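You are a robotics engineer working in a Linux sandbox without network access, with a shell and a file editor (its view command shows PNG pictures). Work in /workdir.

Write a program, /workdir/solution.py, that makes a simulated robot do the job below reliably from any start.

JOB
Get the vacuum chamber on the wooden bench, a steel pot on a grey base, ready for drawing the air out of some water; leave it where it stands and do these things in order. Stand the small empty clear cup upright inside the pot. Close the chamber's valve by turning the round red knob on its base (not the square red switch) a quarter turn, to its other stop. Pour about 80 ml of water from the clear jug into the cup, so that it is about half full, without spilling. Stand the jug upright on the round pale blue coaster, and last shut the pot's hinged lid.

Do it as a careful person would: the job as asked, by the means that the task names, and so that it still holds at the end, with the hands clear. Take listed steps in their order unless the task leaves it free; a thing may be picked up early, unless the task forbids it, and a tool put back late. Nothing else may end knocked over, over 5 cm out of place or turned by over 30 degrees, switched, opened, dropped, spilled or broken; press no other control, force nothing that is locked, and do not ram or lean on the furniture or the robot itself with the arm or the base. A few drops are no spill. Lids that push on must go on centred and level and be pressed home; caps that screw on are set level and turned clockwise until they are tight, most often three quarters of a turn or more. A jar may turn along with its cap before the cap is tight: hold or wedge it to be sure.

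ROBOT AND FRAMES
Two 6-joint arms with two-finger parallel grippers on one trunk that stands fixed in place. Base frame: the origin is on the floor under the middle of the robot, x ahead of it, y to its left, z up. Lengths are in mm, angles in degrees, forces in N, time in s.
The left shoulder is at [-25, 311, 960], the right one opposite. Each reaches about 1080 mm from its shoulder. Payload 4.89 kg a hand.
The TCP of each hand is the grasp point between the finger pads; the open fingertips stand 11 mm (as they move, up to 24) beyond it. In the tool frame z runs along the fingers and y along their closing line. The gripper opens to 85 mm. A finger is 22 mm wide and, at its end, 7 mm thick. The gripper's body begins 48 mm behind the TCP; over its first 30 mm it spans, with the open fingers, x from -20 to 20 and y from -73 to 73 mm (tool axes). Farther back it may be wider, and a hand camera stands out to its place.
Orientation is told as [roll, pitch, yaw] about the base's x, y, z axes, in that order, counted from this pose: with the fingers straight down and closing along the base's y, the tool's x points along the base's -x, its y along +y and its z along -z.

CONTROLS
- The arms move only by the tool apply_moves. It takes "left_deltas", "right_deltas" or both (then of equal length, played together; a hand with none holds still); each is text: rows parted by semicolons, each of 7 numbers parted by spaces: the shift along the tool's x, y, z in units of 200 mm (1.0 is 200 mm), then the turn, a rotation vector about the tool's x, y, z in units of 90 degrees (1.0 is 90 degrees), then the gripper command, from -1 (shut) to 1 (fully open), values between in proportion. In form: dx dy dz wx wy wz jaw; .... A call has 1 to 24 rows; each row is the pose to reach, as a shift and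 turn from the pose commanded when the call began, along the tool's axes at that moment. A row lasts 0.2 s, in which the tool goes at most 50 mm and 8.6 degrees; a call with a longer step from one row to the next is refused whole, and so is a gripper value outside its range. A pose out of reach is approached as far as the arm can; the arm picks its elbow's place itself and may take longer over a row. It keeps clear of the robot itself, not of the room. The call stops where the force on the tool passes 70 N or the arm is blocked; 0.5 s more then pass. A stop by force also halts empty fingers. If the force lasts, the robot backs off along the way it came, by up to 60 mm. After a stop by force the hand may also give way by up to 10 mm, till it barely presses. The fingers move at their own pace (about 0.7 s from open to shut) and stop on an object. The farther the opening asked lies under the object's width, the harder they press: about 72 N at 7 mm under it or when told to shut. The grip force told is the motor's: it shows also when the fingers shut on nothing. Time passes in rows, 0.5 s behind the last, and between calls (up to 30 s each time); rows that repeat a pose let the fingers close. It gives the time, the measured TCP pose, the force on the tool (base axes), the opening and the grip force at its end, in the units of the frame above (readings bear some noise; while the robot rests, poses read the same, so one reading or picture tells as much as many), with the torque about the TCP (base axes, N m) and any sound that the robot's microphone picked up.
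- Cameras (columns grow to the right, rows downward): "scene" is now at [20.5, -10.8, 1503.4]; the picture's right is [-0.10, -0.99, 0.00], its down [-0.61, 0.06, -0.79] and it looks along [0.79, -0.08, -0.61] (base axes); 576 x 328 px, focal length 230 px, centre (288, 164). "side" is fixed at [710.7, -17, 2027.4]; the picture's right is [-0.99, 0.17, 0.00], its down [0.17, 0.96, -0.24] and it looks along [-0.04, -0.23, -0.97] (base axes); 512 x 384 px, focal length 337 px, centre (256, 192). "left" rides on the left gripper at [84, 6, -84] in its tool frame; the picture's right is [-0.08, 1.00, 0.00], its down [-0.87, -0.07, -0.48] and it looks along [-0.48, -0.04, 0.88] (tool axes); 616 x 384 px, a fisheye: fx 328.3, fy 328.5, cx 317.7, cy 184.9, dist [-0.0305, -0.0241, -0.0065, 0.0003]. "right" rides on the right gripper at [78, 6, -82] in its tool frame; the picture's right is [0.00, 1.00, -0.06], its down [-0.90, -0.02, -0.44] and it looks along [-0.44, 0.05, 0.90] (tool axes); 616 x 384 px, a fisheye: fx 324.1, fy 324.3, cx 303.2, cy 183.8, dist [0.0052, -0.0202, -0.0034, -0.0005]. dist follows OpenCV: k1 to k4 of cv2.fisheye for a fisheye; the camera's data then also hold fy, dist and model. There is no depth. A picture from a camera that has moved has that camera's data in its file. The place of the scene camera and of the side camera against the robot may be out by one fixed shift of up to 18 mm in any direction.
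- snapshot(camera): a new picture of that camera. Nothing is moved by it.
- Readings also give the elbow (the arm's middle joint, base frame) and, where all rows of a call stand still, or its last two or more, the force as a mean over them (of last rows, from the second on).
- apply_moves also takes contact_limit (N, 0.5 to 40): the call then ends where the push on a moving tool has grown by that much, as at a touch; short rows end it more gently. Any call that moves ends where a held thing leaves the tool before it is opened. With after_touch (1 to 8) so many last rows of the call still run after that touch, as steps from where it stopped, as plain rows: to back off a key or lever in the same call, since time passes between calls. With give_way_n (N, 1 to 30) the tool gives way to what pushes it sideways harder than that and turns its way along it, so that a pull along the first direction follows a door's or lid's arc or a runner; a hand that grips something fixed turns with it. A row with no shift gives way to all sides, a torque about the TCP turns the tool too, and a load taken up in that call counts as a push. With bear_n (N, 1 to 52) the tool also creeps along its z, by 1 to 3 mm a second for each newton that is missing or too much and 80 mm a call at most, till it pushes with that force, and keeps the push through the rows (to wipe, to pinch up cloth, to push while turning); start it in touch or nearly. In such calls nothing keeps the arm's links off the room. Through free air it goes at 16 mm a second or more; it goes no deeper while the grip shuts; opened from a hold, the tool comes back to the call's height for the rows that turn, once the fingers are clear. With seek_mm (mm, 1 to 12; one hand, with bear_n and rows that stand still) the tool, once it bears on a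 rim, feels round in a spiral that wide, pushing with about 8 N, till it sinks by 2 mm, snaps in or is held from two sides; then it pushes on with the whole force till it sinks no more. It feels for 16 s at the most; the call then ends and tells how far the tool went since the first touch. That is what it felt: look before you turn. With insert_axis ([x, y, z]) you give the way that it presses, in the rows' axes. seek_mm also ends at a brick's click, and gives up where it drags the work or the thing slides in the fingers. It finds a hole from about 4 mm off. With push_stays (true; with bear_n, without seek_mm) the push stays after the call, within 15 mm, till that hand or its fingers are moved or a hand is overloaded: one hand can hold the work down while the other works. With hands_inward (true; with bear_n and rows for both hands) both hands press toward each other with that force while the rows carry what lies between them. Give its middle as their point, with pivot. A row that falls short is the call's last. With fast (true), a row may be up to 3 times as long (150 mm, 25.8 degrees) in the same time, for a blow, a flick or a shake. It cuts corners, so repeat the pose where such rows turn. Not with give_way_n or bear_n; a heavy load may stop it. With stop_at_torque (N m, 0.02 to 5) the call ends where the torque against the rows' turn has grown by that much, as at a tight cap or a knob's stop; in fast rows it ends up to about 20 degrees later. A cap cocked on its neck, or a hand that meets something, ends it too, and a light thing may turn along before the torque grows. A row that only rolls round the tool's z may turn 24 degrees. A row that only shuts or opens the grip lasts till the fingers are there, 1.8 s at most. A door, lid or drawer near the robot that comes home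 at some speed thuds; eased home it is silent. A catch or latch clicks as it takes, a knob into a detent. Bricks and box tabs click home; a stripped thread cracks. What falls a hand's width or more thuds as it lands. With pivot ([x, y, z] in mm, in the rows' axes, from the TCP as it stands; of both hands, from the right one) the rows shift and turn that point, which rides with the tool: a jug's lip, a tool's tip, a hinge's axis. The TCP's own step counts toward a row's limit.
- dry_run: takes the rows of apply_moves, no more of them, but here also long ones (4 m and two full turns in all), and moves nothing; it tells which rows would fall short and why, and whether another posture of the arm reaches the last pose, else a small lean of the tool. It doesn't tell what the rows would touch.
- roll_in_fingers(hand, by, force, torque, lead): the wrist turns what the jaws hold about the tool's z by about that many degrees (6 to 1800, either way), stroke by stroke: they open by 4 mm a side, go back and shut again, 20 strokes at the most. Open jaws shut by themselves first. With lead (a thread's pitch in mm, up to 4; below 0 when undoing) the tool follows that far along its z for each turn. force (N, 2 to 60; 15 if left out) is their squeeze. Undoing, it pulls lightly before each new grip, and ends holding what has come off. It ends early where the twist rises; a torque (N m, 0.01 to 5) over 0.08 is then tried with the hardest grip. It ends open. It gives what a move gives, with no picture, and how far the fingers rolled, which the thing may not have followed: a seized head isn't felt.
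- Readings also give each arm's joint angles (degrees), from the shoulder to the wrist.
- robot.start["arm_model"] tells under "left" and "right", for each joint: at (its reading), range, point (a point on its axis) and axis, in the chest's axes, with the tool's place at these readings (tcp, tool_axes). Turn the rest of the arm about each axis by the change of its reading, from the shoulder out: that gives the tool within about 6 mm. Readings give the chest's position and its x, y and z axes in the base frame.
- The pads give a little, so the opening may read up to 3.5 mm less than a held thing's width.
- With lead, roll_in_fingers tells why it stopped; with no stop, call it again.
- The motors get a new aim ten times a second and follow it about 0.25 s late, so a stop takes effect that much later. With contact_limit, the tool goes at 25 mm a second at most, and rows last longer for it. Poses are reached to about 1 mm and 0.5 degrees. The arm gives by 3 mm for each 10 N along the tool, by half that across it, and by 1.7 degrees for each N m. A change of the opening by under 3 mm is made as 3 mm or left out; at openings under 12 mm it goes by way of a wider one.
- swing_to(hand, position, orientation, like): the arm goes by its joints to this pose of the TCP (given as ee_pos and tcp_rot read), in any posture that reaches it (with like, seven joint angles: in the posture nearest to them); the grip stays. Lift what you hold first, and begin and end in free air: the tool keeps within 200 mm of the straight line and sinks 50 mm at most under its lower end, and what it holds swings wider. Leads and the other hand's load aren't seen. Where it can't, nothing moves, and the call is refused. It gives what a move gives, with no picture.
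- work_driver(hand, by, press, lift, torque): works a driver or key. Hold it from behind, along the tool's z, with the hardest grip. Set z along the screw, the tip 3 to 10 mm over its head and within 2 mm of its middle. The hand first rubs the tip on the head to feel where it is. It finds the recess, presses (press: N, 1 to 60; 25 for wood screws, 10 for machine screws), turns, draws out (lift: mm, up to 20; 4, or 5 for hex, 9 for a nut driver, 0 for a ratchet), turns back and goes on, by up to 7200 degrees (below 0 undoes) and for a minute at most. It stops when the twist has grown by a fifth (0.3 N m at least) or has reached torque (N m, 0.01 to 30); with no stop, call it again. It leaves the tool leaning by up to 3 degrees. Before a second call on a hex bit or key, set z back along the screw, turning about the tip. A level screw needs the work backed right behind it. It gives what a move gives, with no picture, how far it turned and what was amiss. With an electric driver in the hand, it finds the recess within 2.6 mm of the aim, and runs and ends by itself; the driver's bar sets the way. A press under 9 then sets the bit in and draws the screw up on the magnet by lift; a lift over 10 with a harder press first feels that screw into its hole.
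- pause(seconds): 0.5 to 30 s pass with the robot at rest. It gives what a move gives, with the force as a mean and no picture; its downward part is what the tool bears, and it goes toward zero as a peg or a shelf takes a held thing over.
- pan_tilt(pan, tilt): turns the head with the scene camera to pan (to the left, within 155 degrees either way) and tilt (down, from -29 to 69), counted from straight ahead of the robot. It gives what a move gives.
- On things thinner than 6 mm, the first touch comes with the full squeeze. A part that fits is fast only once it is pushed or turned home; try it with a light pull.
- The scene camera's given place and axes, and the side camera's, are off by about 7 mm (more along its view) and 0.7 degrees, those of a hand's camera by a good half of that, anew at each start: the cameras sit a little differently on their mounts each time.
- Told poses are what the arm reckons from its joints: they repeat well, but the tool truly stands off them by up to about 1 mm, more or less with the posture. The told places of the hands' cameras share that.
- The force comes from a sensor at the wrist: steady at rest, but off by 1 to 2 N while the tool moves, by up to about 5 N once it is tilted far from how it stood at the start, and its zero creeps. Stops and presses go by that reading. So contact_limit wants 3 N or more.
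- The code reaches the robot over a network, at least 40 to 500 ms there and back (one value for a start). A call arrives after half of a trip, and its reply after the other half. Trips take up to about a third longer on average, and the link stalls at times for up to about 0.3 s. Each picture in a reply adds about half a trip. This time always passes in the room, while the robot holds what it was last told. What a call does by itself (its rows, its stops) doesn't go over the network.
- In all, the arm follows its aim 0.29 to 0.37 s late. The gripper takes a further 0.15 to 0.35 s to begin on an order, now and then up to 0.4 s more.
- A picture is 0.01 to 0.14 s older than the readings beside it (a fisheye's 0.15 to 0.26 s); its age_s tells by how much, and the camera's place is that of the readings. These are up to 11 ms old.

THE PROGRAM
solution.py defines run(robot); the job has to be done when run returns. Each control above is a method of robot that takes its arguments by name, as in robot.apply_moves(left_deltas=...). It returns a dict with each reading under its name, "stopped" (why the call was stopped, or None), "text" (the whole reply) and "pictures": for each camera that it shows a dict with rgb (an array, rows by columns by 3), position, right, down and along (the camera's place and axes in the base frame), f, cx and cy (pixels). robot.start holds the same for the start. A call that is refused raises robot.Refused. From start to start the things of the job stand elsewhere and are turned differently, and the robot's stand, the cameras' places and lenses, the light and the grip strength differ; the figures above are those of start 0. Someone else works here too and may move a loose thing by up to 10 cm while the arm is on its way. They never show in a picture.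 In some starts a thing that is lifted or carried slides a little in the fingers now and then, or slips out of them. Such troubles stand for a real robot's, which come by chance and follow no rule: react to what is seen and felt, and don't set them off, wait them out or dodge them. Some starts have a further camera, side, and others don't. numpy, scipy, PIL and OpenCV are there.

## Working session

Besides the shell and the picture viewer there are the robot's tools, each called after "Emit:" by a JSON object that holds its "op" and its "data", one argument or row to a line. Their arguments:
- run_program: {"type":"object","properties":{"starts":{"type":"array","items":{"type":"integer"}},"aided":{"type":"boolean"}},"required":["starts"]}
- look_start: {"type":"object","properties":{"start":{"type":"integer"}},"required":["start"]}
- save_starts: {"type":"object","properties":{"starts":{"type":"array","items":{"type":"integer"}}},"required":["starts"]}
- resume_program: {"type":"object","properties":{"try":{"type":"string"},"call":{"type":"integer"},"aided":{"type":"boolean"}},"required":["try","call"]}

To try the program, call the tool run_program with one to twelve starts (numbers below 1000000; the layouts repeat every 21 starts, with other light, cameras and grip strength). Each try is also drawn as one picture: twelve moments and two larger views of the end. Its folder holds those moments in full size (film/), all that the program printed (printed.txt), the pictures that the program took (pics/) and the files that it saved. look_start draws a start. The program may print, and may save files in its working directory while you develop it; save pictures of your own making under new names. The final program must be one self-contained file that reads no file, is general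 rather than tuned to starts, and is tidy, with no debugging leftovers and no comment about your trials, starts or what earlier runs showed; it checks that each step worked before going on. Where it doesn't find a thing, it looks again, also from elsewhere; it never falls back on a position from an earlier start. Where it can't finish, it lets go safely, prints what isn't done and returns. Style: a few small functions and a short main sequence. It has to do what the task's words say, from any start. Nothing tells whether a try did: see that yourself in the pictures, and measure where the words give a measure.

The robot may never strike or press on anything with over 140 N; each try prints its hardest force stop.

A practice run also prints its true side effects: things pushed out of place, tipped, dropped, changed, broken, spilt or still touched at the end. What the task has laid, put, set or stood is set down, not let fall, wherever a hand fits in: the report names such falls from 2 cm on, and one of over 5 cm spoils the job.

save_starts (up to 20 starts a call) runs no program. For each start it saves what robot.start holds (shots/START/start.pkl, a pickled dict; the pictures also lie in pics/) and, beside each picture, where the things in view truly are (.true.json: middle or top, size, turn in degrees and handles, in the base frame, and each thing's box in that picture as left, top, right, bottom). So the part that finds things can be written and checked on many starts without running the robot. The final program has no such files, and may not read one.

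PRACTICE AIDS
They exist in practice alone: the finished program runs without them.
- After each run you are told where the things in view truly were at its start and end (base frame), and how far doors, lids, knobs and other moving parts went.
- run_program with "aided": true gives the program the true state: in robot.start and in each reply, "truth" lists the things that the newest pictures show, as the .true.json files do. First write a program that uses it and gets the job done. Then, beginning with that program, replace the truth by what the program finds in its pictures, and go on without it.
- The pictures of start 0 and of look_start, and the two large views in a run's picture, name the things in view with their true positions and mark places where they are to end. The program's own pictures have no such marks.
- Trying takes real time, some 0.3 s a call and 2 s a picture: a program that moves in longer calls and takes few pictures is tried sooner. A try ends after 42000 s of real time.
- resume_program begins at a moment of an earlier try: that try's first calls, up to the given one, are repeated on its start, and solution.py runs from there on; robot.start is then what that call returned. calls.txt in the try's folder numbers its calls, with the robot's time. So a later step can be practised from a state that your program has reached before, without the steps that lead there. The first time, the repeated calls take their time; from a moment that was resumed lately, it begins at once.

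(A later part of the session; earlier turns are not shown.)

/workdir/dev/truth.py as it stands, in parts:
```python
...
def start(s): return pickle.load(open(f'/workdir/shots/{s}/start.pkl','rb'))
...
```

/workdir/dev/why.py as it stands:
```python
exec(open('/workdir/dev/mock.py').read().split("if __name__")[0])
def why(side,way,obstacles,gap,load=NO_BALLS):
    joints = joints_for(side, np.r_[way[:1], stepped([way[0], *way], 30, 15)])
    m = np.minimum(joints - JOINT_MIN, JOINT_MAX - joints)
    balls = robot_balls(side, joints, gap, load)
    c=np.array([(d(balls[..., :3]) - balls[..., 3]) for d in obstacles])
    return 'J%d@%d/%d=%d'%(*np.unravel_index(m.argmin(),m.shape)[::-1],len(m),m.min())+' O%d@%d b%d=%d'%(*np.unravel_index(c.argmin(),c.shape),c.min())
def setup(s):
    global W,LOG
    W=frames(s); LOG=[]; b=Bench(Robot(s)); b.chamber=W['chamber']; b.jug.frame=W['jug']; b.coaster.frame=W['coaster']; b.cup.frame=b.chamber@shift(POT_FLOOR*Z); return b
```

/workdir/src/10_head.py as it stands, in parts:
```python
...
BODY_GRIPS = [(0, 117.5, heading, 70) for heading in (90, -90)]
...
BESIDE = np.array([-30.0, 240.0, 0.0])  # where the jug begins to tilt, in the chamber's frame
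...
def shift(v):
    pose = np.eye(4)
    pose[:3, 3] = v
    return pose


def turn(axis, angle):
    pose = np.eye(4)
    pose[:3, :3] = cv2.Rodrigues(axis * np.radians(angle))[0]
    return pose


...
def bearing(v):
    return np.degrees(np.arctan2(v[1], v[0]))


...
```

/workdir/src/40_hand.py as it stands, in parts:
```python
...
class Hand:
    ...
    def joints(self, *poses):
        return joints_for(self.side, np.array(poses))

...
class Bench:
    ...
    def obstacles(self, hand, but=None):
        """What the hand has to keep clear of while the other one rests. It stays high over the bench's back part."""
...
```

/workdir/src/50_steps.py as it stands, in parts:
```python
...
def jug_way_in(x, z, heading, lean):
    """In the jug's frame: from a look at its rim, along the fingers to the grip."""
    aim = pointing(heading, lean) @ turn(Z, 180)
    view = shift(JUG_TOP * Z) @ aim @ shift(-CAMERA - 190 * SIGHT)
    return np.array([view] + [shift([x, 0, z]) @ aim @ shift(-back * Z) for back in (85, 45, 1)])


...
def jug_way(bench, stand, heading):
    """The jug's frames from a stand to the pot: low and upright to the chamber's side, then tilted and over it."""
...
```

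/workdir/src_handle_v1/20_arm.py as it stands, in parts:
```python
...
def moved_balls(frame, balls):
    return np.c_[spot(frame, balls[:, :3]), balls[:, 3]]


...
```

```bash
cd /workdir && cat > dev/f5.py <<'EOF'
exec(open('/workdir/dev/why.py').read())
g=BODY_GRIPS[1]; w=jug_way_in(*g)
for s in (0,8,14):
    b=setup(s); hand=b.hands[0]; O=b.obstacles(hand,b.jug); load=moved_balls(np.linalg.inv(w[-1]),b.jug.balls)
    at=lambda F,a: shift(F[:3,3])@turn(Z,bearing(b.chamber[:,0])+a-g[2])
    print(s)
    for a in range(-110,41,15):
        F=at(b.chamber@shift(BESIDE),a)@shift(30*Z)@w[-1]
        print(a,'B',hand.joints(F).round().astype(int)[0],why(-1,np.array([F]),O,85,load),'| C',why(-1,at(b.coaster.frame,a)@shift(8*Z)@w,O,85),'| C2',why(-1,at(b.coaster.frame,a)@shift(8*Z)@w[2:],O,85),'| way',why(-1,jug_way(b,b.jug.frame,a+90)[-4:]@w[-1],O,85,load))
EOF
python dev/f5.py; python - <<'EOF'
import pickle
s=pickle.load(open('/workdir/shots/0/start.pkl','rb'))
print([j['range'] for j in s['arm_model']['left']['joints']] if 'joints' in s['arm_model']['left'] else s['arm_model']['left'].keys())
EOF
```

```text
0
-110 B [ 4 53 56 70 26 48] J4@0/2=10 O6@0 b17=2 | C J4@5/6=7 O6@0 b17=36 | C2 J4@2/3=7 O6@0 b17=58 | way J2@4/15=-8 O6@2 b17=-30
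-95 B [  3  45  78 116  20  82] J4@0/2=5 O3@0 b34=36 | C J4@3/6=5 O8@5 b18=84 | C2 J4@0/3=5 O8@2 b18=84 | way J4@14/16=-1 O6@4 b17=16
-80 B [  4  46  89 166  24 123] J4@0/2=8 O3@0 b34=36 | C J4@0/6=7 O3@5 b15=76 | C2 J4@0/3=10 O3@2 b15=76 | way J5@13/17=-5 O8@16 b42=18
-65 B [  6  46  94 194  35 149] J4@0/2=20 O3@0 b38=36 | C J5@5/6=16 O3@5 b15=55 | C2 J5@2/3=16 O3@2 b15=55 | way J5@5/17=-6 O8@16 b42=18
-50 B [  9  45  98 208  51 163] J5@0/2=8 O3@0 b34=36 | C J5@5/6=4 O3@5 b15=48 | C2 J5@2/3=4 O3@2 b15=48 | way J5@2/18=-5 O8@17 b42=18
-35 B [ 14  45 100 214  70 172] J5@0/2=0 O3@0 b34=36 | C J5@5/6=-3 O3@5 b15=45 | C2 J5@2/3=-3 O3@2 b15=45 | way J5@1/18=-7 O8@17 b42=18
-20 B [ 20  45  99 215  89 180] J5@0/2=-7 O3@0 b34=36 | C J5@5/6=-5 O3@5 b15=45 | C2 J5@2/3=-5 O3@2 b15=45 | way J5@0/19=-7 O8@18 b42=18
-5 B [  26   47   95  211  109 -173] J5@0/2=0 O3@0 b34=36 | C J5@5/6=2 O3@5 b15=47 | C2 J5@2/3=2 O3@2 b15=47 | way J5@0/19=0 O8@18 b42=18
10 B [  31   50   89  203  127 -164] J5@0/2=8 O3@0 b34=35 | C J4@0/6=12 O3@5 b15=52 | C2 J5@2/3=13 O3@2 b15=52 | way J2@17/19=-8 O8@18 b42=17
25 B [  34   53   81  188  143 -151] J4@0/2=9 O3@0 b34=36 | C J4@0/6=-1 O8@5 b24=53 | C2 J4@0/3=1 O8@2 b24=53 | way J2@15/19=-8 O8@18 b34=-14
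40 B [  36   54   73  162  155 -127] J4@0/2=-2 O3@0 b34=35 | C J4@0/6=-6 O8@5 b24=41 | C2 J4@0/3=-6 O8@2 b24=41 | way J2@13/19=-8 O9@13 b39=-18
8
-110 B [-29   2 132  72  47  20] J2@0/2=23 O6@0 b17=2 | C J2@5/6=14 O6@0 b17=17 | C2 J2@2/3=14 O6@0 b17=39 | way J4@13/15=11 O6@2 b17=-30
-95 B [-36  -7 141  76  40  26] J2@0/2=14 O3@0 b34=36 | C J2@5/6=4 O3@5 b33=93 | C2 J2@2/3=4 O3@2 b33=93 | way J4@14/16=0 O6@4 b17=16
-80 B [-43 -20 150  79  33  33] J2@0/2=4 O3@0 b37=36 | C J2@5/6=-4 O0@4 b6=73 | C2 J2@2/3=-4 O0@1 b6=74 | way J5@15/17=-6 O8@16 b42=18
-65 B [-51 -39 159  76  28  43] J2@0/2=-4 O3@0 b37=36 | C J2@5/6=-8 O0@5 b6=-68 | C2 J2@2/3=-8 O0@2 b6=-68 | way J2@0/17=-4 O8@16 b42=18
-50 B [-61 -75 163  53  25  52] J2@0/2=-8 O0@0 b6=-71 | C J1@5/6=-25 O0@5 b6=-69 | C2 J1@2/3=-25 O0@2 b6=-69 | way J2@0/18=-8 O0@0 b6=-71
-35 B [ -63 -120  163   39   20   85] J1@0/2=-39 O3@0 b6=-100 | C J1@5/6=-98 O3@5 b6=-314 | C2 J1@2/3=-98 O3@2 b6=-314 | way J1@0/18=-39 O3@0 b6=-100
-20 B [-16 148 180 395  62 169] J3@0/2=-127 O3@0 b6=-251 | C J3@2/6=-126 O3@2 b6=-238 | C2 J3@0/3=-74 O8@0 b6=-20 | way J3@0/19=-127 O3@0 b6=-251
-5 B [  20   41  166  275  109 -173] J2@0/2=-11 O3@0 b34=35 | C J2@1/6=-10 O3@5 b15=51 | C2 J2@0/3=-8 O3@2 b15=51 | way J2@3/19=-18 O8@18 b42=18
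10 B [  36   30  158  247  137 -157] J2@0/2=-2 O3@0 b38=35 | C J4@0/6=-6 O0@0 b17=37 | C2 J4@0/3=-3 O0@0 b17=67 | way J2@4/19=-9 O8@18 b42=18
25 B [  42   22  152  213  154 -132] J4@0/2=-1 O3@0 b35=36 | C J4@4/6=-6 O0@0 b17=-3 | C2 J4@1/3=-6 O0@0 b17=45 | way J4@17/19=-6 O9@15 b40=-8
40 B [ 44  10 145 155 160 -91] J4@0/2=-6 O3@0 b34=35 | C J4@5/6=-4 O0@0 b15=31 | C2 J4@2/3=-4 O8@0 b24=50 | way J4@17/19=-12 O9@18 b42=-37
14
-110 B [-29  -1 135  70  50  18] J2@0/2=20 O6@0 b17=4 | C J2@5/6=8 O6@0 b17=46 | C2 J2@2/3=8 O6@0 b17=68 | way J4@13/15=11 O6@2 b17=-28
-95 B [-37 -11 143  72  44  22] J2@0/2=11 O3@0 b34=35 | C J2@5/6=0 O1@5 b6=92 | C2 J2@2/3=0 O1@2 b6=92 | way J4@14/16=0 O6@4 b17=17
-80 B [-46 -25 152  70  39  27] J2@0/2=3 O3@0 b34=36 | C J2@5/6=-5 O0@5 b7=6 | C2 J2@2/3=-5 O0@2 b7=6 | way J5@15/17=-4 O8@16 b42=18
-65 B [-59 -48 158  55  37  29] J2@0/2=-3 O0@0 b6=6 | C J2@5/6=-5 O6@0 b6=-67 | C2 J2@2/3=-5 O6@0 b6=23 | way J2@0/17=-3 O0@0 b6=6
-50 B [-86 -84 158  11  47  20] J1@0/2=-4 O0@0 b7=-22 | C J0@0/6=-28 O6@3 b6=-72 | C2 J1@2/3=-14 O0@2 b7=-26 | way J2@10/18=-7 O0@1 b7=-34
-35 B [ -57 -123  164   42   20   91] J1@0/2=-43 O3@0 b6=-124 | C J1@5/6=-113 O3@3 b6=-314 | C2 J1@2/3=-113 O3@0 b6=-314 | way J1@0/18=-43 O3@0 b6=-124
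-20 B [ -28 -164  174   73   48  161] J1@0/2=-84 O3@0 b6=-298 | C J1@5/6=-119 O3@3 b6=-314 | C2 J1@2/3=-119 O3@0 b6=-314 | way J1@0/19=-84 O3@0 b6=-298
-5 B [  24   50  170  289  110 -173] J3@0/2=-20 O3@0 b34=36 | C J3@5/6=-24 O0@3 b6=34 | C2 J3@2/3=-24 O0@0 b6=34 | way J2@2/19=-25 O8@18 b42=18
10 B [  42   31  161  250  140 -155] J2@0/2=-6 O3@0 b34=36 | C J2@4/6=-9 O0@2 b17=77 | C2 J2@1/3=-9 O1@2 b6=81 | way J2@4/19=-12 O8@18 b42=18
25 B [  49   20  155  210  155 -127] J4@0/2=-2 O3@0 b34=35 | C J4@5/6=-6 O0@1 b17=-2 | C2 J4@2/3=-6 O0@0 b17=22 | way J4@17/19=-7 O9@15 b40=-8
40 B [ 50   6 147 148 160 -85] J4@0/2=-6 O3@0 b35=36 | C J4@5/6=-2 O0@0 b17=-42 | C2 J4@2/3=-2 O0@0 b17=5 | way J4@17/19=-13 O9@17 b42=-37
dict_keys(['at', 'range', 'point', 'axis', 'slides', 'tcp', 'tool_axes'])
```

```bash
cd /workdir && ls && ls src dev && wc -l src/*.py && python3 -c "
import pickle
s=pickle.load(open('shots/0/start.pkl','rb'))
for h in ('left','right'):
    m=s['arm_model'][h]
    print(h, type(m))
    print(m)
"
```

```text
dev
pics
runs
shots
solution.py
src
src_handle_v1
start0
dev:
a.png
base.py
cal.pkl
cal.py
data.py
e1.py
e2.py
e3.py
e4.py
e5.py
e6.py
e7.py
e8.py
e9.py
env.py
ev.py
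f3.py
f4.py
f5.py
feas.py
feas2.py
fp.py
h1.py
h2.py
h3.py
h4.py
h5.py
lg.sh
log.py
m0.png
m1.png
mk.sh
mock.py
mont.py
nopour.py
o1.txt
o2.txt
rect.py
slip.py
stubs.py
sub.py
truth.py
why.py
x1.py

src:
10_head.py
20_arm.py
30_sight.py
40_hand.py
50_steps.py
  114 src/10_head.py
  115 src/20_arm.py
  188 src/30_sight.py
  242 src/40_hand.py
  323 src/50_steps.py
  982 total
left <class 'dict'>
{'at': [37.92, 10.27, 0.0, 51.16, 61.41, 89.98, 37.91], 'range': [[-170.0, 170.0], [-95.0, 112.0], [0.0, 0.0], [2.0, 164.0], [-66.0, 273.0], [-170.0, 170.0], [-175.0, 175.0]], 'point': [[60.0, 420.0, 0.0], [-24.8, 311.1, 0.0], [-24.8, 311.1, 0.0], [115.5, 367.9, 418.2], [387.1, 156.3, 605.6], [309.0, 56.1, 605.6], [387.9, -5.4, 505.6]], 'axis': [[0.0, 0.0, -1.0], [0.6146, 0.7888, 0.0], [0.0, 0.0, 0.0], [0.6146, 0.7888, 0.0], [-0.6146, -0.7888, 0.0], [0.7888, -0.6146, -0.0004], [0.0006, 0.0, 1.0]], 'slides': [False, False, False, False, False, False, False], 'tcp': [387.8, -5.4, 363.5], 'tool_axes': [[-1.0, 0.0001, 0.0006], [0.0001, 1.0, 0.0], [-0.0006, 0.0, -1.0]]}
right <class 'dict'>
{'at': [-1.08, -16.05, 0.0, 72.99, 56.95, 89.99, -1.1], 'range': [[-170.0, 170.0], [-95.0, 112.0], [0.0, 0.0], [2.0, 164.0], [-66.0, 273.0], [-170.0, 170.0], [-175.0, 175.0]], 'point': [[60.0, -420.0, 0.0], [62.6, -282.0, 0.0], [62.6, -282.0, 0.0], [-57.3, -410.8, 408.4], [271.1, -417.0, 622.3], [273.5, -290.0, 622.3], [373.5, -291.9, 522.3]], 'axis': [[0.0, 0.0, 1.0], [0.0189, 0.9998, 0.0], [0.0, 0.0, 0.0], [0.0189, 0.9998, 0.0], [-0.0189, -0.9998, 0.0], [-0.9998, 0.0189, -0.0003], [0.0003, 0.0002, -1.0]], 'slides': [False, False, False, False, False, False, False], 'tcp': [373.6, -291.9, 380.3], 'tool_axes': [[-1.0, -0.0003, -0.0003], [-0.0003, 1.0, 0.0002], [0.0003, 0.0002, -1.0]]}
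```

```bash
cd /workdir && cat src/10_head.py src/20_arm.py
```

```text
"""Gets the vacuum chamber ready: cup into the pot, valve shut, water poured, jug on its coaster, lid shut.

Lengths are in mm and angles in degrees. A pose is a 4 x 4 matrix in the base frame. The frame of a thing
lies on the bench under its axis; its x points to the hinge (chamber) or to the spout (jug).
"""
from dataclasses import dataclass
from itertools import product
from typing import Callable

import cv2
import numpy as np
from scipy.ndimage import maximum_filter
from scipy.optimize import least_squares
from scipy.spatial.distance import cdist
from scipy.spatial.transform import Rotation

# The things' shapes, each in its own frame.
POT_RADIUS, POT_TOP, POT_FLOOR = 78.0, 153.0, 56.0
KNOB, SWITCH = np.array([-120.0, -68.0, 25.0]), np.array([-122.0, 69.0, 21.0])
HINGE = np.array([90.0, 0.0, 157.0])
LID_EDGE, LID_HANDLE = np.array([-166.0, 0.0, 7.0]), np.array([-145.0, 0.0, 34.0])  # from the hinge, when shut
CUP_TOP, JUG_TOP, COASTER_TOP = 70.0, 168.0, 8.0
LIP = np.array([50.0, 0.0, JUG_TOP])
JUG_BALLS = [(0, 0, 56, 49), (0, 0, 92, 44), (6, 0, 136, 40), (-59, 0, 118, 30), (-56, 0, 72, 22)]

# How they are handled. A grip on the jug is told by its x and z, and the fingers' heading and lean. The full jug
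# would twist in a pinch on its handle, so it is lifted by its body, with one finger through the handle's loop.
CUP_GRIP = 59.0
BODY_GRIPS = [(0, 117.5, heading, 70) for heading in (90, -90)]
HANDLE_GRIPS = [(-72, 130, 0, lean) for lean in (0, 20, 40, 60)]
LIP_SHORT = 8.0
BESIDE = np.array([-30.0, 240.0, 0.0])  # where the jug begins to tilt, in the chamber's frame
USUAL_BENCH = 800.0  # only aims the first close look, which measures the height
FAR, NEAR = 250, 130  # how far round its aim a first look and a closer one search
SEARCH_PLACES = [(-30, 320), (-30, 200), (-30, 520), (120, 320), (-30, -320), (-30, 720), (-30, -560)]

# The right arm; the left one is its mirror image.
SHOULDER = np.array([60.0, -420.0, 960.0])
UPPER_ARM, FOREARM, WRIST_ASIDE, WRIST_LINK, TOOL_LENGTH = 425.0, 392.0, 134.0, 100.0, 242.0
JOINT_MIN, JOINT_MAX = np.array([-165, -80, 8, -60, 15, -172]), np.array([165, 105, 155, 268, 153, 172])

OPEN = 85.0
REST_JOINTS = np.array([-40.0, -16.0, 73.0, 57.0, 90.0, 0.0])
CAMERA, SIGHT = np.array([81.0, 6.0, -83.0]), np.array([-0.375, 0.0, 0.927])  # in the tool frame
HEAD_BALL = np.array([-10.0, 0.0, 1500.0, 110.0])

WANTED_ML, ML_PER_DEGREE, CARRY_TILT, LAST_TILT = 80.0, 17.0, 45.0, 78.0

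X, Y, Z = np.eye(3)
COMPASS = range(-180, 180, 15)
NO_BALLS = np.zeros((0, 4))
CHANCE = np.random.default_rng(0)


class Failed(Exception):
    """A step can't be finished."""


# ---------------------------------------------------------------- geometry

def unit(v):
    return v / np.linalg.norm(v, axis=-1, keepdims=True)


def shift(v):
    pose = np.eye(4)
    pose[:3, 3] = v
    return pose


def turn(axis, angle):
    pose = np.eye(4)
    pose[:3, :3] = cv2.Rodrigues(axis * np.radians(angle))[0]
    return pose


def spot(frame, points):
    """Points of a frame, in the base frame."""
    return np.asarray(points) @ frame[:3, :3].T + frame[:3, 3]


def bearing(v):
    return np.degrees(np.arctan2(v[1], v[0]))


def pointing(heading, lean):
    """The tool with its fingers leaning from straight down toward the heading, its camera behind them."""
    return turn(Z, heading) @ turn(Y, 180 - lean)


def between(a, b):
    return np.linalg.norm(a[..., :3, 3] - b[..., :3, 3], axis=-1)


def circle(radius, height, count=72):
    angle = np.linspace(0, 2 * np.pi, count, endpoint=False)
    return np.c_[radius * np.cos(angle), radius * np.sin(angle), np.full(count, height)]


def stepped(poses, stride, swivel):
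    """The way through the poses, in even steps of at most stride (mm) and swivel (degrees)."""
    poses = np.array(poses)
    shifts = np.diff(poses[:, :3, 3], axis=0)
    turns = Rotation.from_matrix(poses[1:, :3, :3] @ poses[:-1, :3, :3].transpose(0, 2, 1)).as_rotvec()
    cost = np.maximum(np.linalg.norm(shifts, axis=1) / stride, np.linalg.norm(turns, axis=1) / np.radians(swivel))
    total = np.r_[0, np.cumsum(cost + 1e-6)]
    at = np.interp(np.linspace(0, total[-1], int(np.ceil(total[-1])) + 1)[1:], total, np.arange(len(poses)))
    leg = np.minimum(at.astype(int), len(shifts) - 1)
    part, steps = (at - leg)[:, None], poses[leg]
    steps[:, :3, 3] += shifts[leg] * part
    steps[:, :3, :3] = Rotation.from_rotvec(turns[leg] * part).as_matrix() @ steps[:, :3, :3]
    return steps


# ---------------------------------------------------------------- reach and clearance

def joints_for(side, poses):
    """The joint angles that reach the poses with the elbow up. Out of reach, the elbow comes out straight."""
    tool_x, tool_z, tcp = (poses[:, :3, k] * [1, side, 1] for k in (0, 2, 3))
    wrist = tcp - TOOL_LENGTH * tool_z - SHOULDER
    far = np.maximum(np.hypot(wrist[:, 0], wrist[:, 1]), WRIST_ASIDE)
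    pan = np.arctan2(wrist[:, 1], wrist[:, 0]) - np.arcsin(WRIST_ASIDE / far)
    ahead = np.c_[np.cos(pan), np.sin(pan), 0 * pan]
    aside = np.cross(Z, ahead)
    link = unit(np.cross(tool_z, aside))
    out, up = ((wrist - WRIST_LINK * link) * ahead).sum(1), (wrist - WRIST_LINK * link)[:, 2]
    elbow = np.arccos(np.clip((out ** 2 + up ** 2 - UPPER_ARM ** 2 - FOREARM ** 2) / (2 * UPPER_ARM * FOREARM), -1, 1))
    lift = np.arctan2(out, up) - np.arctan2(FOREARM * np.sin(elbow), UPPER_ARM + FOREARM * np.cos(elbow))
    pitch = np.arctan2(link[:, 2], (link * ahead).sum(1))
    bend = np.arccos((tool_z * aside).sum(1))
    roll = np.arctan2((np.cross(tool_x, link) * tool_z).sum(1), -(tool_x * link).sum(1))
    return np.degrees(np.c_[pan, lift, elbow, lift + elbow + pitch, bend, roll])


def arm_at(side, joints):
    """The tool's poses at these joint angles, and the middles of balls that cover the arm up to the wrist."""
    pan, lift, elbow, nod, bend, roll = np.radians(joints).T
    ahead = np.c_[np.cos(pan), np.sin(pan), 0 * pan]
    aside = np.cross(Z, ahead)
    upper, fore = (np.sin(a)[:, None] * ahead + np.cos(a)[:, None] * Z for a in (lift, lift + elbow))
    wrist = Rotation.from_euler('ZYX', np.c_[pan, lift + elbow - nod, np.pi / 2 - bend])
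    axes = (wrist * Rotation.from_rotvec(-roll[:, None] * Z)).as_matrix() * [-1, 1, -1]
    knee = SHOULDER + UPPER_ARM * upper
    corner = knee + FOREARM * fore + WRIST_ASIDE * aside
    middle = corner + WRIST_LINK * wrist.apply(X)
    balls = [SHOULDER + WRIST_ASIDE * aside + k * upper for k in np.linspace(0, UPPER_ARM, 7)]
    balls += [knee + k * fore for k in np.linspace(0, FOREARM, 7)]
    balls += [corner - 65 * aside, corner - 15 * wrist.apply(X), (corner + middle) / 2, middle - 15 * axes[:, :, 2]]
    poses = np.tile(np.eye(4), (len(pan), 1, 1))
    poses[:, :3, :3], poses[:, :3, 3] = axes, middle + TOOL_LENGTH * axes[:, :, 2]
    mirror = np.diag([1, side, 1, 1])
    return mirror @ poses @ mirror, np.stack(balls, 1) * [1, side, 1]


def hand_balls(gap):
    """Balls (x, y, z, radius) in the tool frame that cover the gripper and its camera."""
    links = [(gap / 2 + 4, 6, 8), (gap / 2 + 4, -12, 11), (gap / 2 + 18, -36, 15), (gap / 4 + 32, -66, 21)]
    fingers = [(0, way * y, z, radius) for way in (-1, 1) for y, z, radius in links]
    body = [(0, 0, -64, 22)] + [(0, 0, z, 40) for z in (-110, -145, -180, -215)]
    return np.array(fingers + body + [(90, 6, -97, 24), (60, 3, -112, 12), (-48, 0, -120, 28)], float)


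def moved_balls(frame, balls):
    return np.c_[spot(frame, balls[:, :3]), balls[:, 3]]


def robot_balls(side, joints, gap, load=NO_BALLS):
    """For each set of joint angles, balls that cover the arm, the hand and its load."""
    poses, arm = arm_at(side, joints)
    riding = np.r_[hand_balls(gap), load]
    return np.concatenate([np.insert(arm, 3, 55, axis=2), [moved_balls(pose, riding) for pose in poses]], axis=1)


def block(frame, top, length=0.0, width=0.0, radius=0.0, hollow=False):
    """An upright block with rounded corners, as a function that gives points' distances from it."""
    def distance(points):
        local = (points - frame[:3, 3]) @ frame[:3, :3]
        over = np.abs(local[..., :2]) - [length / 2, width / 2]
        flat = np.linalg.norm(np.maximum(over, 0), axis=-1) + np.minimum(over.max(-1), 0) - radius
        flat, high = np.abs(flat) - 2 if hollow else flat, local[..., 2] - top
        return np.hypot(np.maximum(flat, 0), np.maximum(high, 0)) + np.minimum(np.maximum(flat, high), 0)
    return distance


def cluster(balls):
    """A set of balls, as a function that gives points' distances from it."""
    balls = balls.reshape(-1, 4)
    return lambda points: (cdist(points.reshape(-1, 3), balls[:, :3]) - balls[:, 3]).min(1).reshape(points.shape[:-1])


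def strain(side, way, obstacles, gap, load=NO_BALLS, slack=0):
    """Grows as the way nears the joints' limits and the obstacles; infinite where it passes them."""
    joints = joints_for(side, np.r_[way[:1], stepped([way[0], *way], 30, 15)])
    margins = np.minimum(joints - JOINT_MIN, JOINT_MAX - joints).min(0)
    if margins.min() < -slack or np.abs(np.diff(joints, axis=0)).max() > 90:
        return np.inf
    balls = robot_balls(side, joints, gap, load)
    from_forearm = np.linalg.norm(balls[:, 18:, None, :3] - balls[:, None, 9:14, :3], axis=-1) - balls[:, 18:, 3:] - 40
    margins = np.r_[margins, from_forearm.min(), [(distance(balls[..., :3]) - balls[..., 3]).min() for distance in obstacles]]
    return np.exp(-margins / 10).sum() if margins.min() > -slack else np.inf


def ranked(cost, *choices):
    """The combinations of the choices that can be done, the cheapest first. Near ties fall anew at each try."""
    costs = {option: cost(*option) + CHANCE.uniform(0, 0.1) for option in product(*choices)}
    return sorted((option for option in costs if costs[option] < np.inf), key=costs.get)


def first(options, what):
    for option in options:
        return option
    raise Failed(f'no way to {what}')


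def routes(side, start, goal, obstacles, gap, slack=0):
    """Ways from pose to pose by the joints, with the arm drawn up or aside at either end. The easiest come first."""
    ends = joints_for(side, np.array([start, goal]))
    drawn_up = (REST_JOINTS - ends)[:, 1:3] @ [[0, 1, 0, 1, 0, 0], [0, 0, 1, 1, 0, 0]]

    def way(*detours):
        stops = [end + share * up - [aside, 0, 0, 0, 0, 0] for end, up, (share, aside) in zip(ends, drawn_up, detours)]
        stops = [ends[0], *stops, ends[1]]
        return arm_at(side, np.concatenate([np.linspace(a, b, 12) for a, b in zip(stops, stops[1:])]))[0]

    def cost(*detours):
        return strain(side, way(*detours), obstacles, gap, slack=slack) + np.sum(detours, axis=0) @ [0.01, 0.0005]

    detours = [(0, 0), (0.2, 0), (0.45, 0), (0.7, 0), (1, 0), (0, 20), (0.3, 20)]
    return (way(*option) for option in ranked(cost, detours, detours))
```

```bash
cd /workdir && cat src/40_hand.py
```

```text
# ---------------------------------------------------------------- the robot at the bench

@dataclass(eq=False)
class Thing:
    """A loose thing: how to see it, on which side of the chamber to look first, its shape, and how to handle it."""
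    name: str
    find: Callable
    side: int
    top: float
    balls: np.ndarray
    weight: float = 0.0
    grip_gap: float = 0.0
    release_gap: float = OPEN
    way_out: tuple = ()
    pace: dict = None
    find_held: Callable = None
    frame: np.ndarray = None


class Hand:
    """One arm, with its gripper and its camera. While it has a load, grip is the tool's pose in the load's frame."""

    def __init__(self, robot, name, side):
        self.robot, self.name, self.side, self.reply = robot, name, side, robot.start
        self.gap, self.camera_error = OPEN, np.zeros(3)
        self.load, self.grip, self.way_back = None, None, []
        self.rest = arm_at(side, [REST_JOINTS])[0][0]
        self.at_rest = cluster(robot_balls(side, [REST_JOINTS], self.gap))

    def reading(self, key):
        return np.array(self.reply[f'{self.name}_{key}'])

    @property
    def pose(self):
        pose = shift(self.reading('ee_pos'))
        pose[:3, :3] = Rotation.from_euler('xyz', self.reading('tcp_rot'), degrees=True).as_matrix() * [-1, 1, -1]
        return pose

    def joints(self, *poses):
        return joints_for(self.side, np.array(poses))

    def effort(self, goal):
        """The largest turn that a joint has to make to reach the goal."""
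        return np.abs(np.diff(self.joints(self.pose, goal), axis=0)).max()

    def move(self, *way, stride=44, swivel=7.5, **limits):
        """Goes through the poses. Tells whether one of the limits ended the move; any other stop is a failure."""
        steps = stepped([self.pose, *way], stride, swivel)
        for part in np.array_split(steps, -(-len(steps) // 20)):
            rows = np.linalg.inv(self.pose) @ part
            rows = np.c_[rows[:, :3, 3] / 200, Rotation.from_matrix(rows[:, :3, :3]).as_rotvec(degrees=True) / 90]
            text = ';'.join(' '.join(f'{value:.5f}' for value in [*row, self.gap / 42.5 - 1]) for row in rows)
            self.reply = self.robot.apply_moves(**{f'{self.name}_deltas': text}, **limits)
            stopped = self.reply['stopped']
            if stopped and limits and 'left the tool' not in stopped:
                return True
            if stopped or between(self.pose, part[-1]) > 25:
                raise Failed(stopped or f'the {self.name} hand fell short of its aim')
        return False

    def set_gap(self, gap):
        self.gap = gap
        self.move(self.pose)

    def holds(self):
        return self.reading('grasp_force') > 8 and self.reading('finger_gap') > max(self.gap + 1, 8)

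    def picture(self):
        picture = self.robot.snapshot(camera=self.name)['pictures'][self.name]
        return {**picture, 'position': picture['position'] - self.pose[:3, :3] @ self.camera_error}

    def approach(self, thing, way_in):
        """Goes in with a look before each leg. Backs out again if the thing is no longer where it was."""
        way_out = []
        for pose in way_in[1:]:
            way_out.insert(0, self.pose)
            seen = thing.find(self.picture(), thing.frame, 0)
            if seen is None or between(seen, thing.frame) > 8:
                break
            thing.frame = seen
            if self.move(seen @ pose, stride=5, swivel=4, contact_limit=6) and between(self.pose, seen @ pose) > 5:
                break
        else:
            return True
        self.move(*way_out, stride=15)
        return False

    def grasp(self, thing):
        self.set_gap(thing.grip_gap)
        self.load, self.grip, self.way_back = thing, np.linalg.inv(thing.frame) @ self.pose, [thing.frame]
        if not self.holds():
            raise Failed(f'the fingers missed the {thing.name}')

    def check_load(self):
        """Makes sure that the load is still held, and notes how it lies in the fingers now."""
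        load = self.load
        load.frame = self.pose @ np.linalg.inv(self.grip)
        if not self.holds():
            raise Failed(f'the {load.name} has left the fingers')
        seen = load.find_held and load.find_held(self.picture(), load.frame)
        if seen is not None and np.abs(moved_balls(seen, load.balls) - moved_balls(load.frame, load.balls)).max() > 4:
            load.frame, self.grip = seen, np.linalg.inv(seen) @ self.pose

    def carry(self, frames):
        """Leads the load gently through the frames, and notes the way back."""
        caught = self.move(*frames @ self.grip, **self.load.pace)
        self.way_back[:0] = frames[:between(frames @ self.grip, self.pose).argmin() + 1][::-1]
        self.check_load()
        if caught:
            raise Failed(f'the {self.load.name} caught on something')

    def set_down(self):
        """Lowers the load until it is borne, and lets go of it."""
        if not self.move(shift(-34 * Z) @ self.pose, stride=1.6, contact_limit=self.load.weight + 5):
            raise Failed(f'nothing bears the {self.load.name} where it should stand')
        self.release()

    def release(self):
        load, self.load = self.load, None
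        load.frame = self.pose @ np.linalg.inv(self.grip)
        self.set_gap(load.release_gap)
        if load.way_out:
            self.move(*[shift(-down * Z) @ self.pose @ shift(-back * Z) for down, back in load.way_out], stride=4)


class Bench:
    """The robot and what it knows of the things in front of it."""

    def __init__(self, robot):
        self.robot, self.hands = robot, [Hand(robot, 'left', -1), Hand(robot, 'right', 1)]
        self.chamber, self.knob_turned, self.tilt, self.filled = None, 0, CARRY_TILT + 3, False
        self.cup = Thing('cup', find_cup, -1, CUP_TOP, np.array([[0, 0, 42, 34.0]]),
                         grip_gap=60, release_gap=71, pace=dict(stride=15, swivel=5.5))
        self.jug = Thing('jug', find_jug, 1, JUG_TOP, np.r_[np.c_[circle(33, 21, 8), [15] * 8], JUG_BALLS], weight=8,
                         way_out=((3, 0), (3, 60)), pace=dict(stride=5, swivel=2.6, contact_limit=18),
                         find_held=find_held_jug)
        self.coaster = Thing('coaster', find_coaster, 1, COASTER_TOP, np.array([[0, 0, 0, COASTER_TOP]]))

    def other(self, hand):
        return self.hands[hand is self.hands[0]]

    def obstacles(self, hand, but=None):
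        """What the hand has to keep clear of while the other one rests. It stays high over the bench's back part."""
        def at(x, y=0):
            return self.chamber @ shift([x, y, 0])

        things = [thing for thing in (self.cup, self.jug, self.coaster) if thing.frame is not None]
        back = max([110] + [(np.linalg.inv(at(0)) @ thing.frame)[0, 3] + 85 for thing in things if thing.side > 0])
        robot = [block(shift(-40 * X), 1600, radius=35), cluster(HEAD_BALL), self.other(hand).at_rest]
        room = [block(at(0), 0, 9000, 9000), block(at(960), 2000, 1000, 9000), block(at(800), 250, 1000, 9000),
                block(at(back + 500, 700), 280, 1000, 1000)]
        chamber = [block(at(-5), 50, 210, 200), block(at(0), POT_TOP, radius=POT_RADIUS, hollow=True)]
        if but != 'lid':
            chamber += [block(at(102), 305, 26, 176), block(at(102), 335, 26, 110)]
        return robot + room + chamber + [cluster(moved_balls(t.frame, t.balls)) for t in things if t is not but]

    def travel(self, hand, goal, alone=True):
        """Brings an empty hand to the goal by its joints, drawing the arm in and up as far as is needed."""
        other = self.other(hand)
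        if alone and between(other.pose, other.rest) > 10:
            self.travel(other, other.rest, alone=False)
        obstacles = self.obstacles(hand) + [cluster(robot_balls(other.side, other.joints(other.pose), other.gap))]
        hand.move(*first(routes(hand.side, hand.pose, goal, obstacles, hand.gap, slack=20), 'get there'))

    def views(self, hands, point, distances, slants, headings=COMPASS, rolls=range(-180, 180, 45), busy=()):
        """Hands and poses that see the point freely, from a direction within the slants. The easiest come first."""
        def pose(distance, heading, lean, roll):
            return shift(point) @ pointing(heading, lean) @ turn(Z, roll) @ shift(-CAMERA - distance * SIGHT)

        def cost(hand, distance, *angles):
            goal = pose(distance, *angles)
            slant = np.degrees(np.arccos(-goal[2, :3] @ SIGHT))
            if not slants[0] <= slant <= slants[1]:
                return np.inf
            line_of_sight = np.array([[*CAMERA + far * SIGHT, far / 7] for far in range(40, distance - 85, 25)])
            return (strain(hand.side, [goal], obstacles[hand], OPEN, line_of_sight)
                    + hand.effort(goal) / 500 + distance / 300 + slant / 100)

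        obstacles = {hand: [*self.obstacles(hand), *busy] for hand in hands}
        return [(hand, pose(*rest)) for hand, *rest in ranked(cost, hands, distances, headings, (0, 15, 30, 45), rolls)]

    def look(self, hand, pose):
        hand.gap = OPEN
        self.travel(hand, pose)
        return hand.picture()

    def sight(self, thing, frame, reach, tries=3, slant=42):
        """Looks for the thing round the frame, from one side after another until it is seen. Gives its frame or None."""
        views = self.views(self.hands, spot(frame, thing.top * Z), [350] if reach > NEAR else [210, 290], (0, slant))
        if not views:
            return None
        while (seen := thing.find(self.look(*views[0]), frame, reach)) is None:
            views = [view for view in views if between(view[1] @ shift(CAMERA), views[0][1] @ shift(CAMERA)) > 70]
            if not views or not (tries := tries - 1):
                return None
        thing.frame = seen
        return seen

    def locate(self, thing):
        """Finds a loose thing on the bench: where it was last seen, else anywhere along it."""
        places = [self.chamber @ shift([x, thing.side * y, 0]) for x, y in SEARCH_PLACES]
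        if thing.frame is not None:
            places.insert(0, shift([*thing.frame[:2, 3], self.chamber[2, 3]]) @ turn(Z, bearing(thing.frame[:, 0])))
        for place in places:
            if self.sight(thing, place, FAR, tries=1) is not None and self.sight(thing, thing.frame, NEAR) is not None:
                return
        raise Failed(f'the {thing.name} is nowhere to be seen standing upright')

    def take(self, thing, plan):
        """Grips the thing. plan gives a hand and its way in, and perhaps more; all that is passed on."""
        for _ in range(4):
            hand, way_in, *rest = plan()
            hand.gap = OPEN
            self.travel(hand, thing.frame @ way_in[0])
            if hand.approach(thing, way_in):
                hand.grasp(thing)
                return hand, way_in, *rest
            self.locate(thing)
        raise Failed(f'the {thing.name} does not stay where it is seen')

    def put_back(self, hand):
        """Sets a load down where it is if it all but stands on the bench, else where it was taken."""
        if (hand.pose @ np.linalg.inv(hand.grip))[2, 3] > self.chamber[2, 3] + 14:
            hand.carry(np.array([*hand.way_back[:-1], shift(14 * Z) @ hand.way_back[-1]]))
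        hand.set_down()

    def clear_hands(self):
        """Puts back whatever is held, backs off and brings both arms to rest."""
        for hand in sorted(self.hands, key=Hand.holds) if self.chamber is not None else []:
            if hand.load and hand.holds():
                self.put_back(hand)
            elif hand.load:
                hand.release()
            elif hand.holds():
                hand.set_gap(30)
            if between(hand.pose, hand.rest) > 10:
                backed = shift(40 * Z) @ hand.pose @ shift(-50 * Z)
                if strain(hand.side, [hand.pose, backed], [], hand.gap, slack=5) < np.inf:
                    hand.move(backed, stride=20)
                self.travel(hand, hand.rest, alone=False)
```

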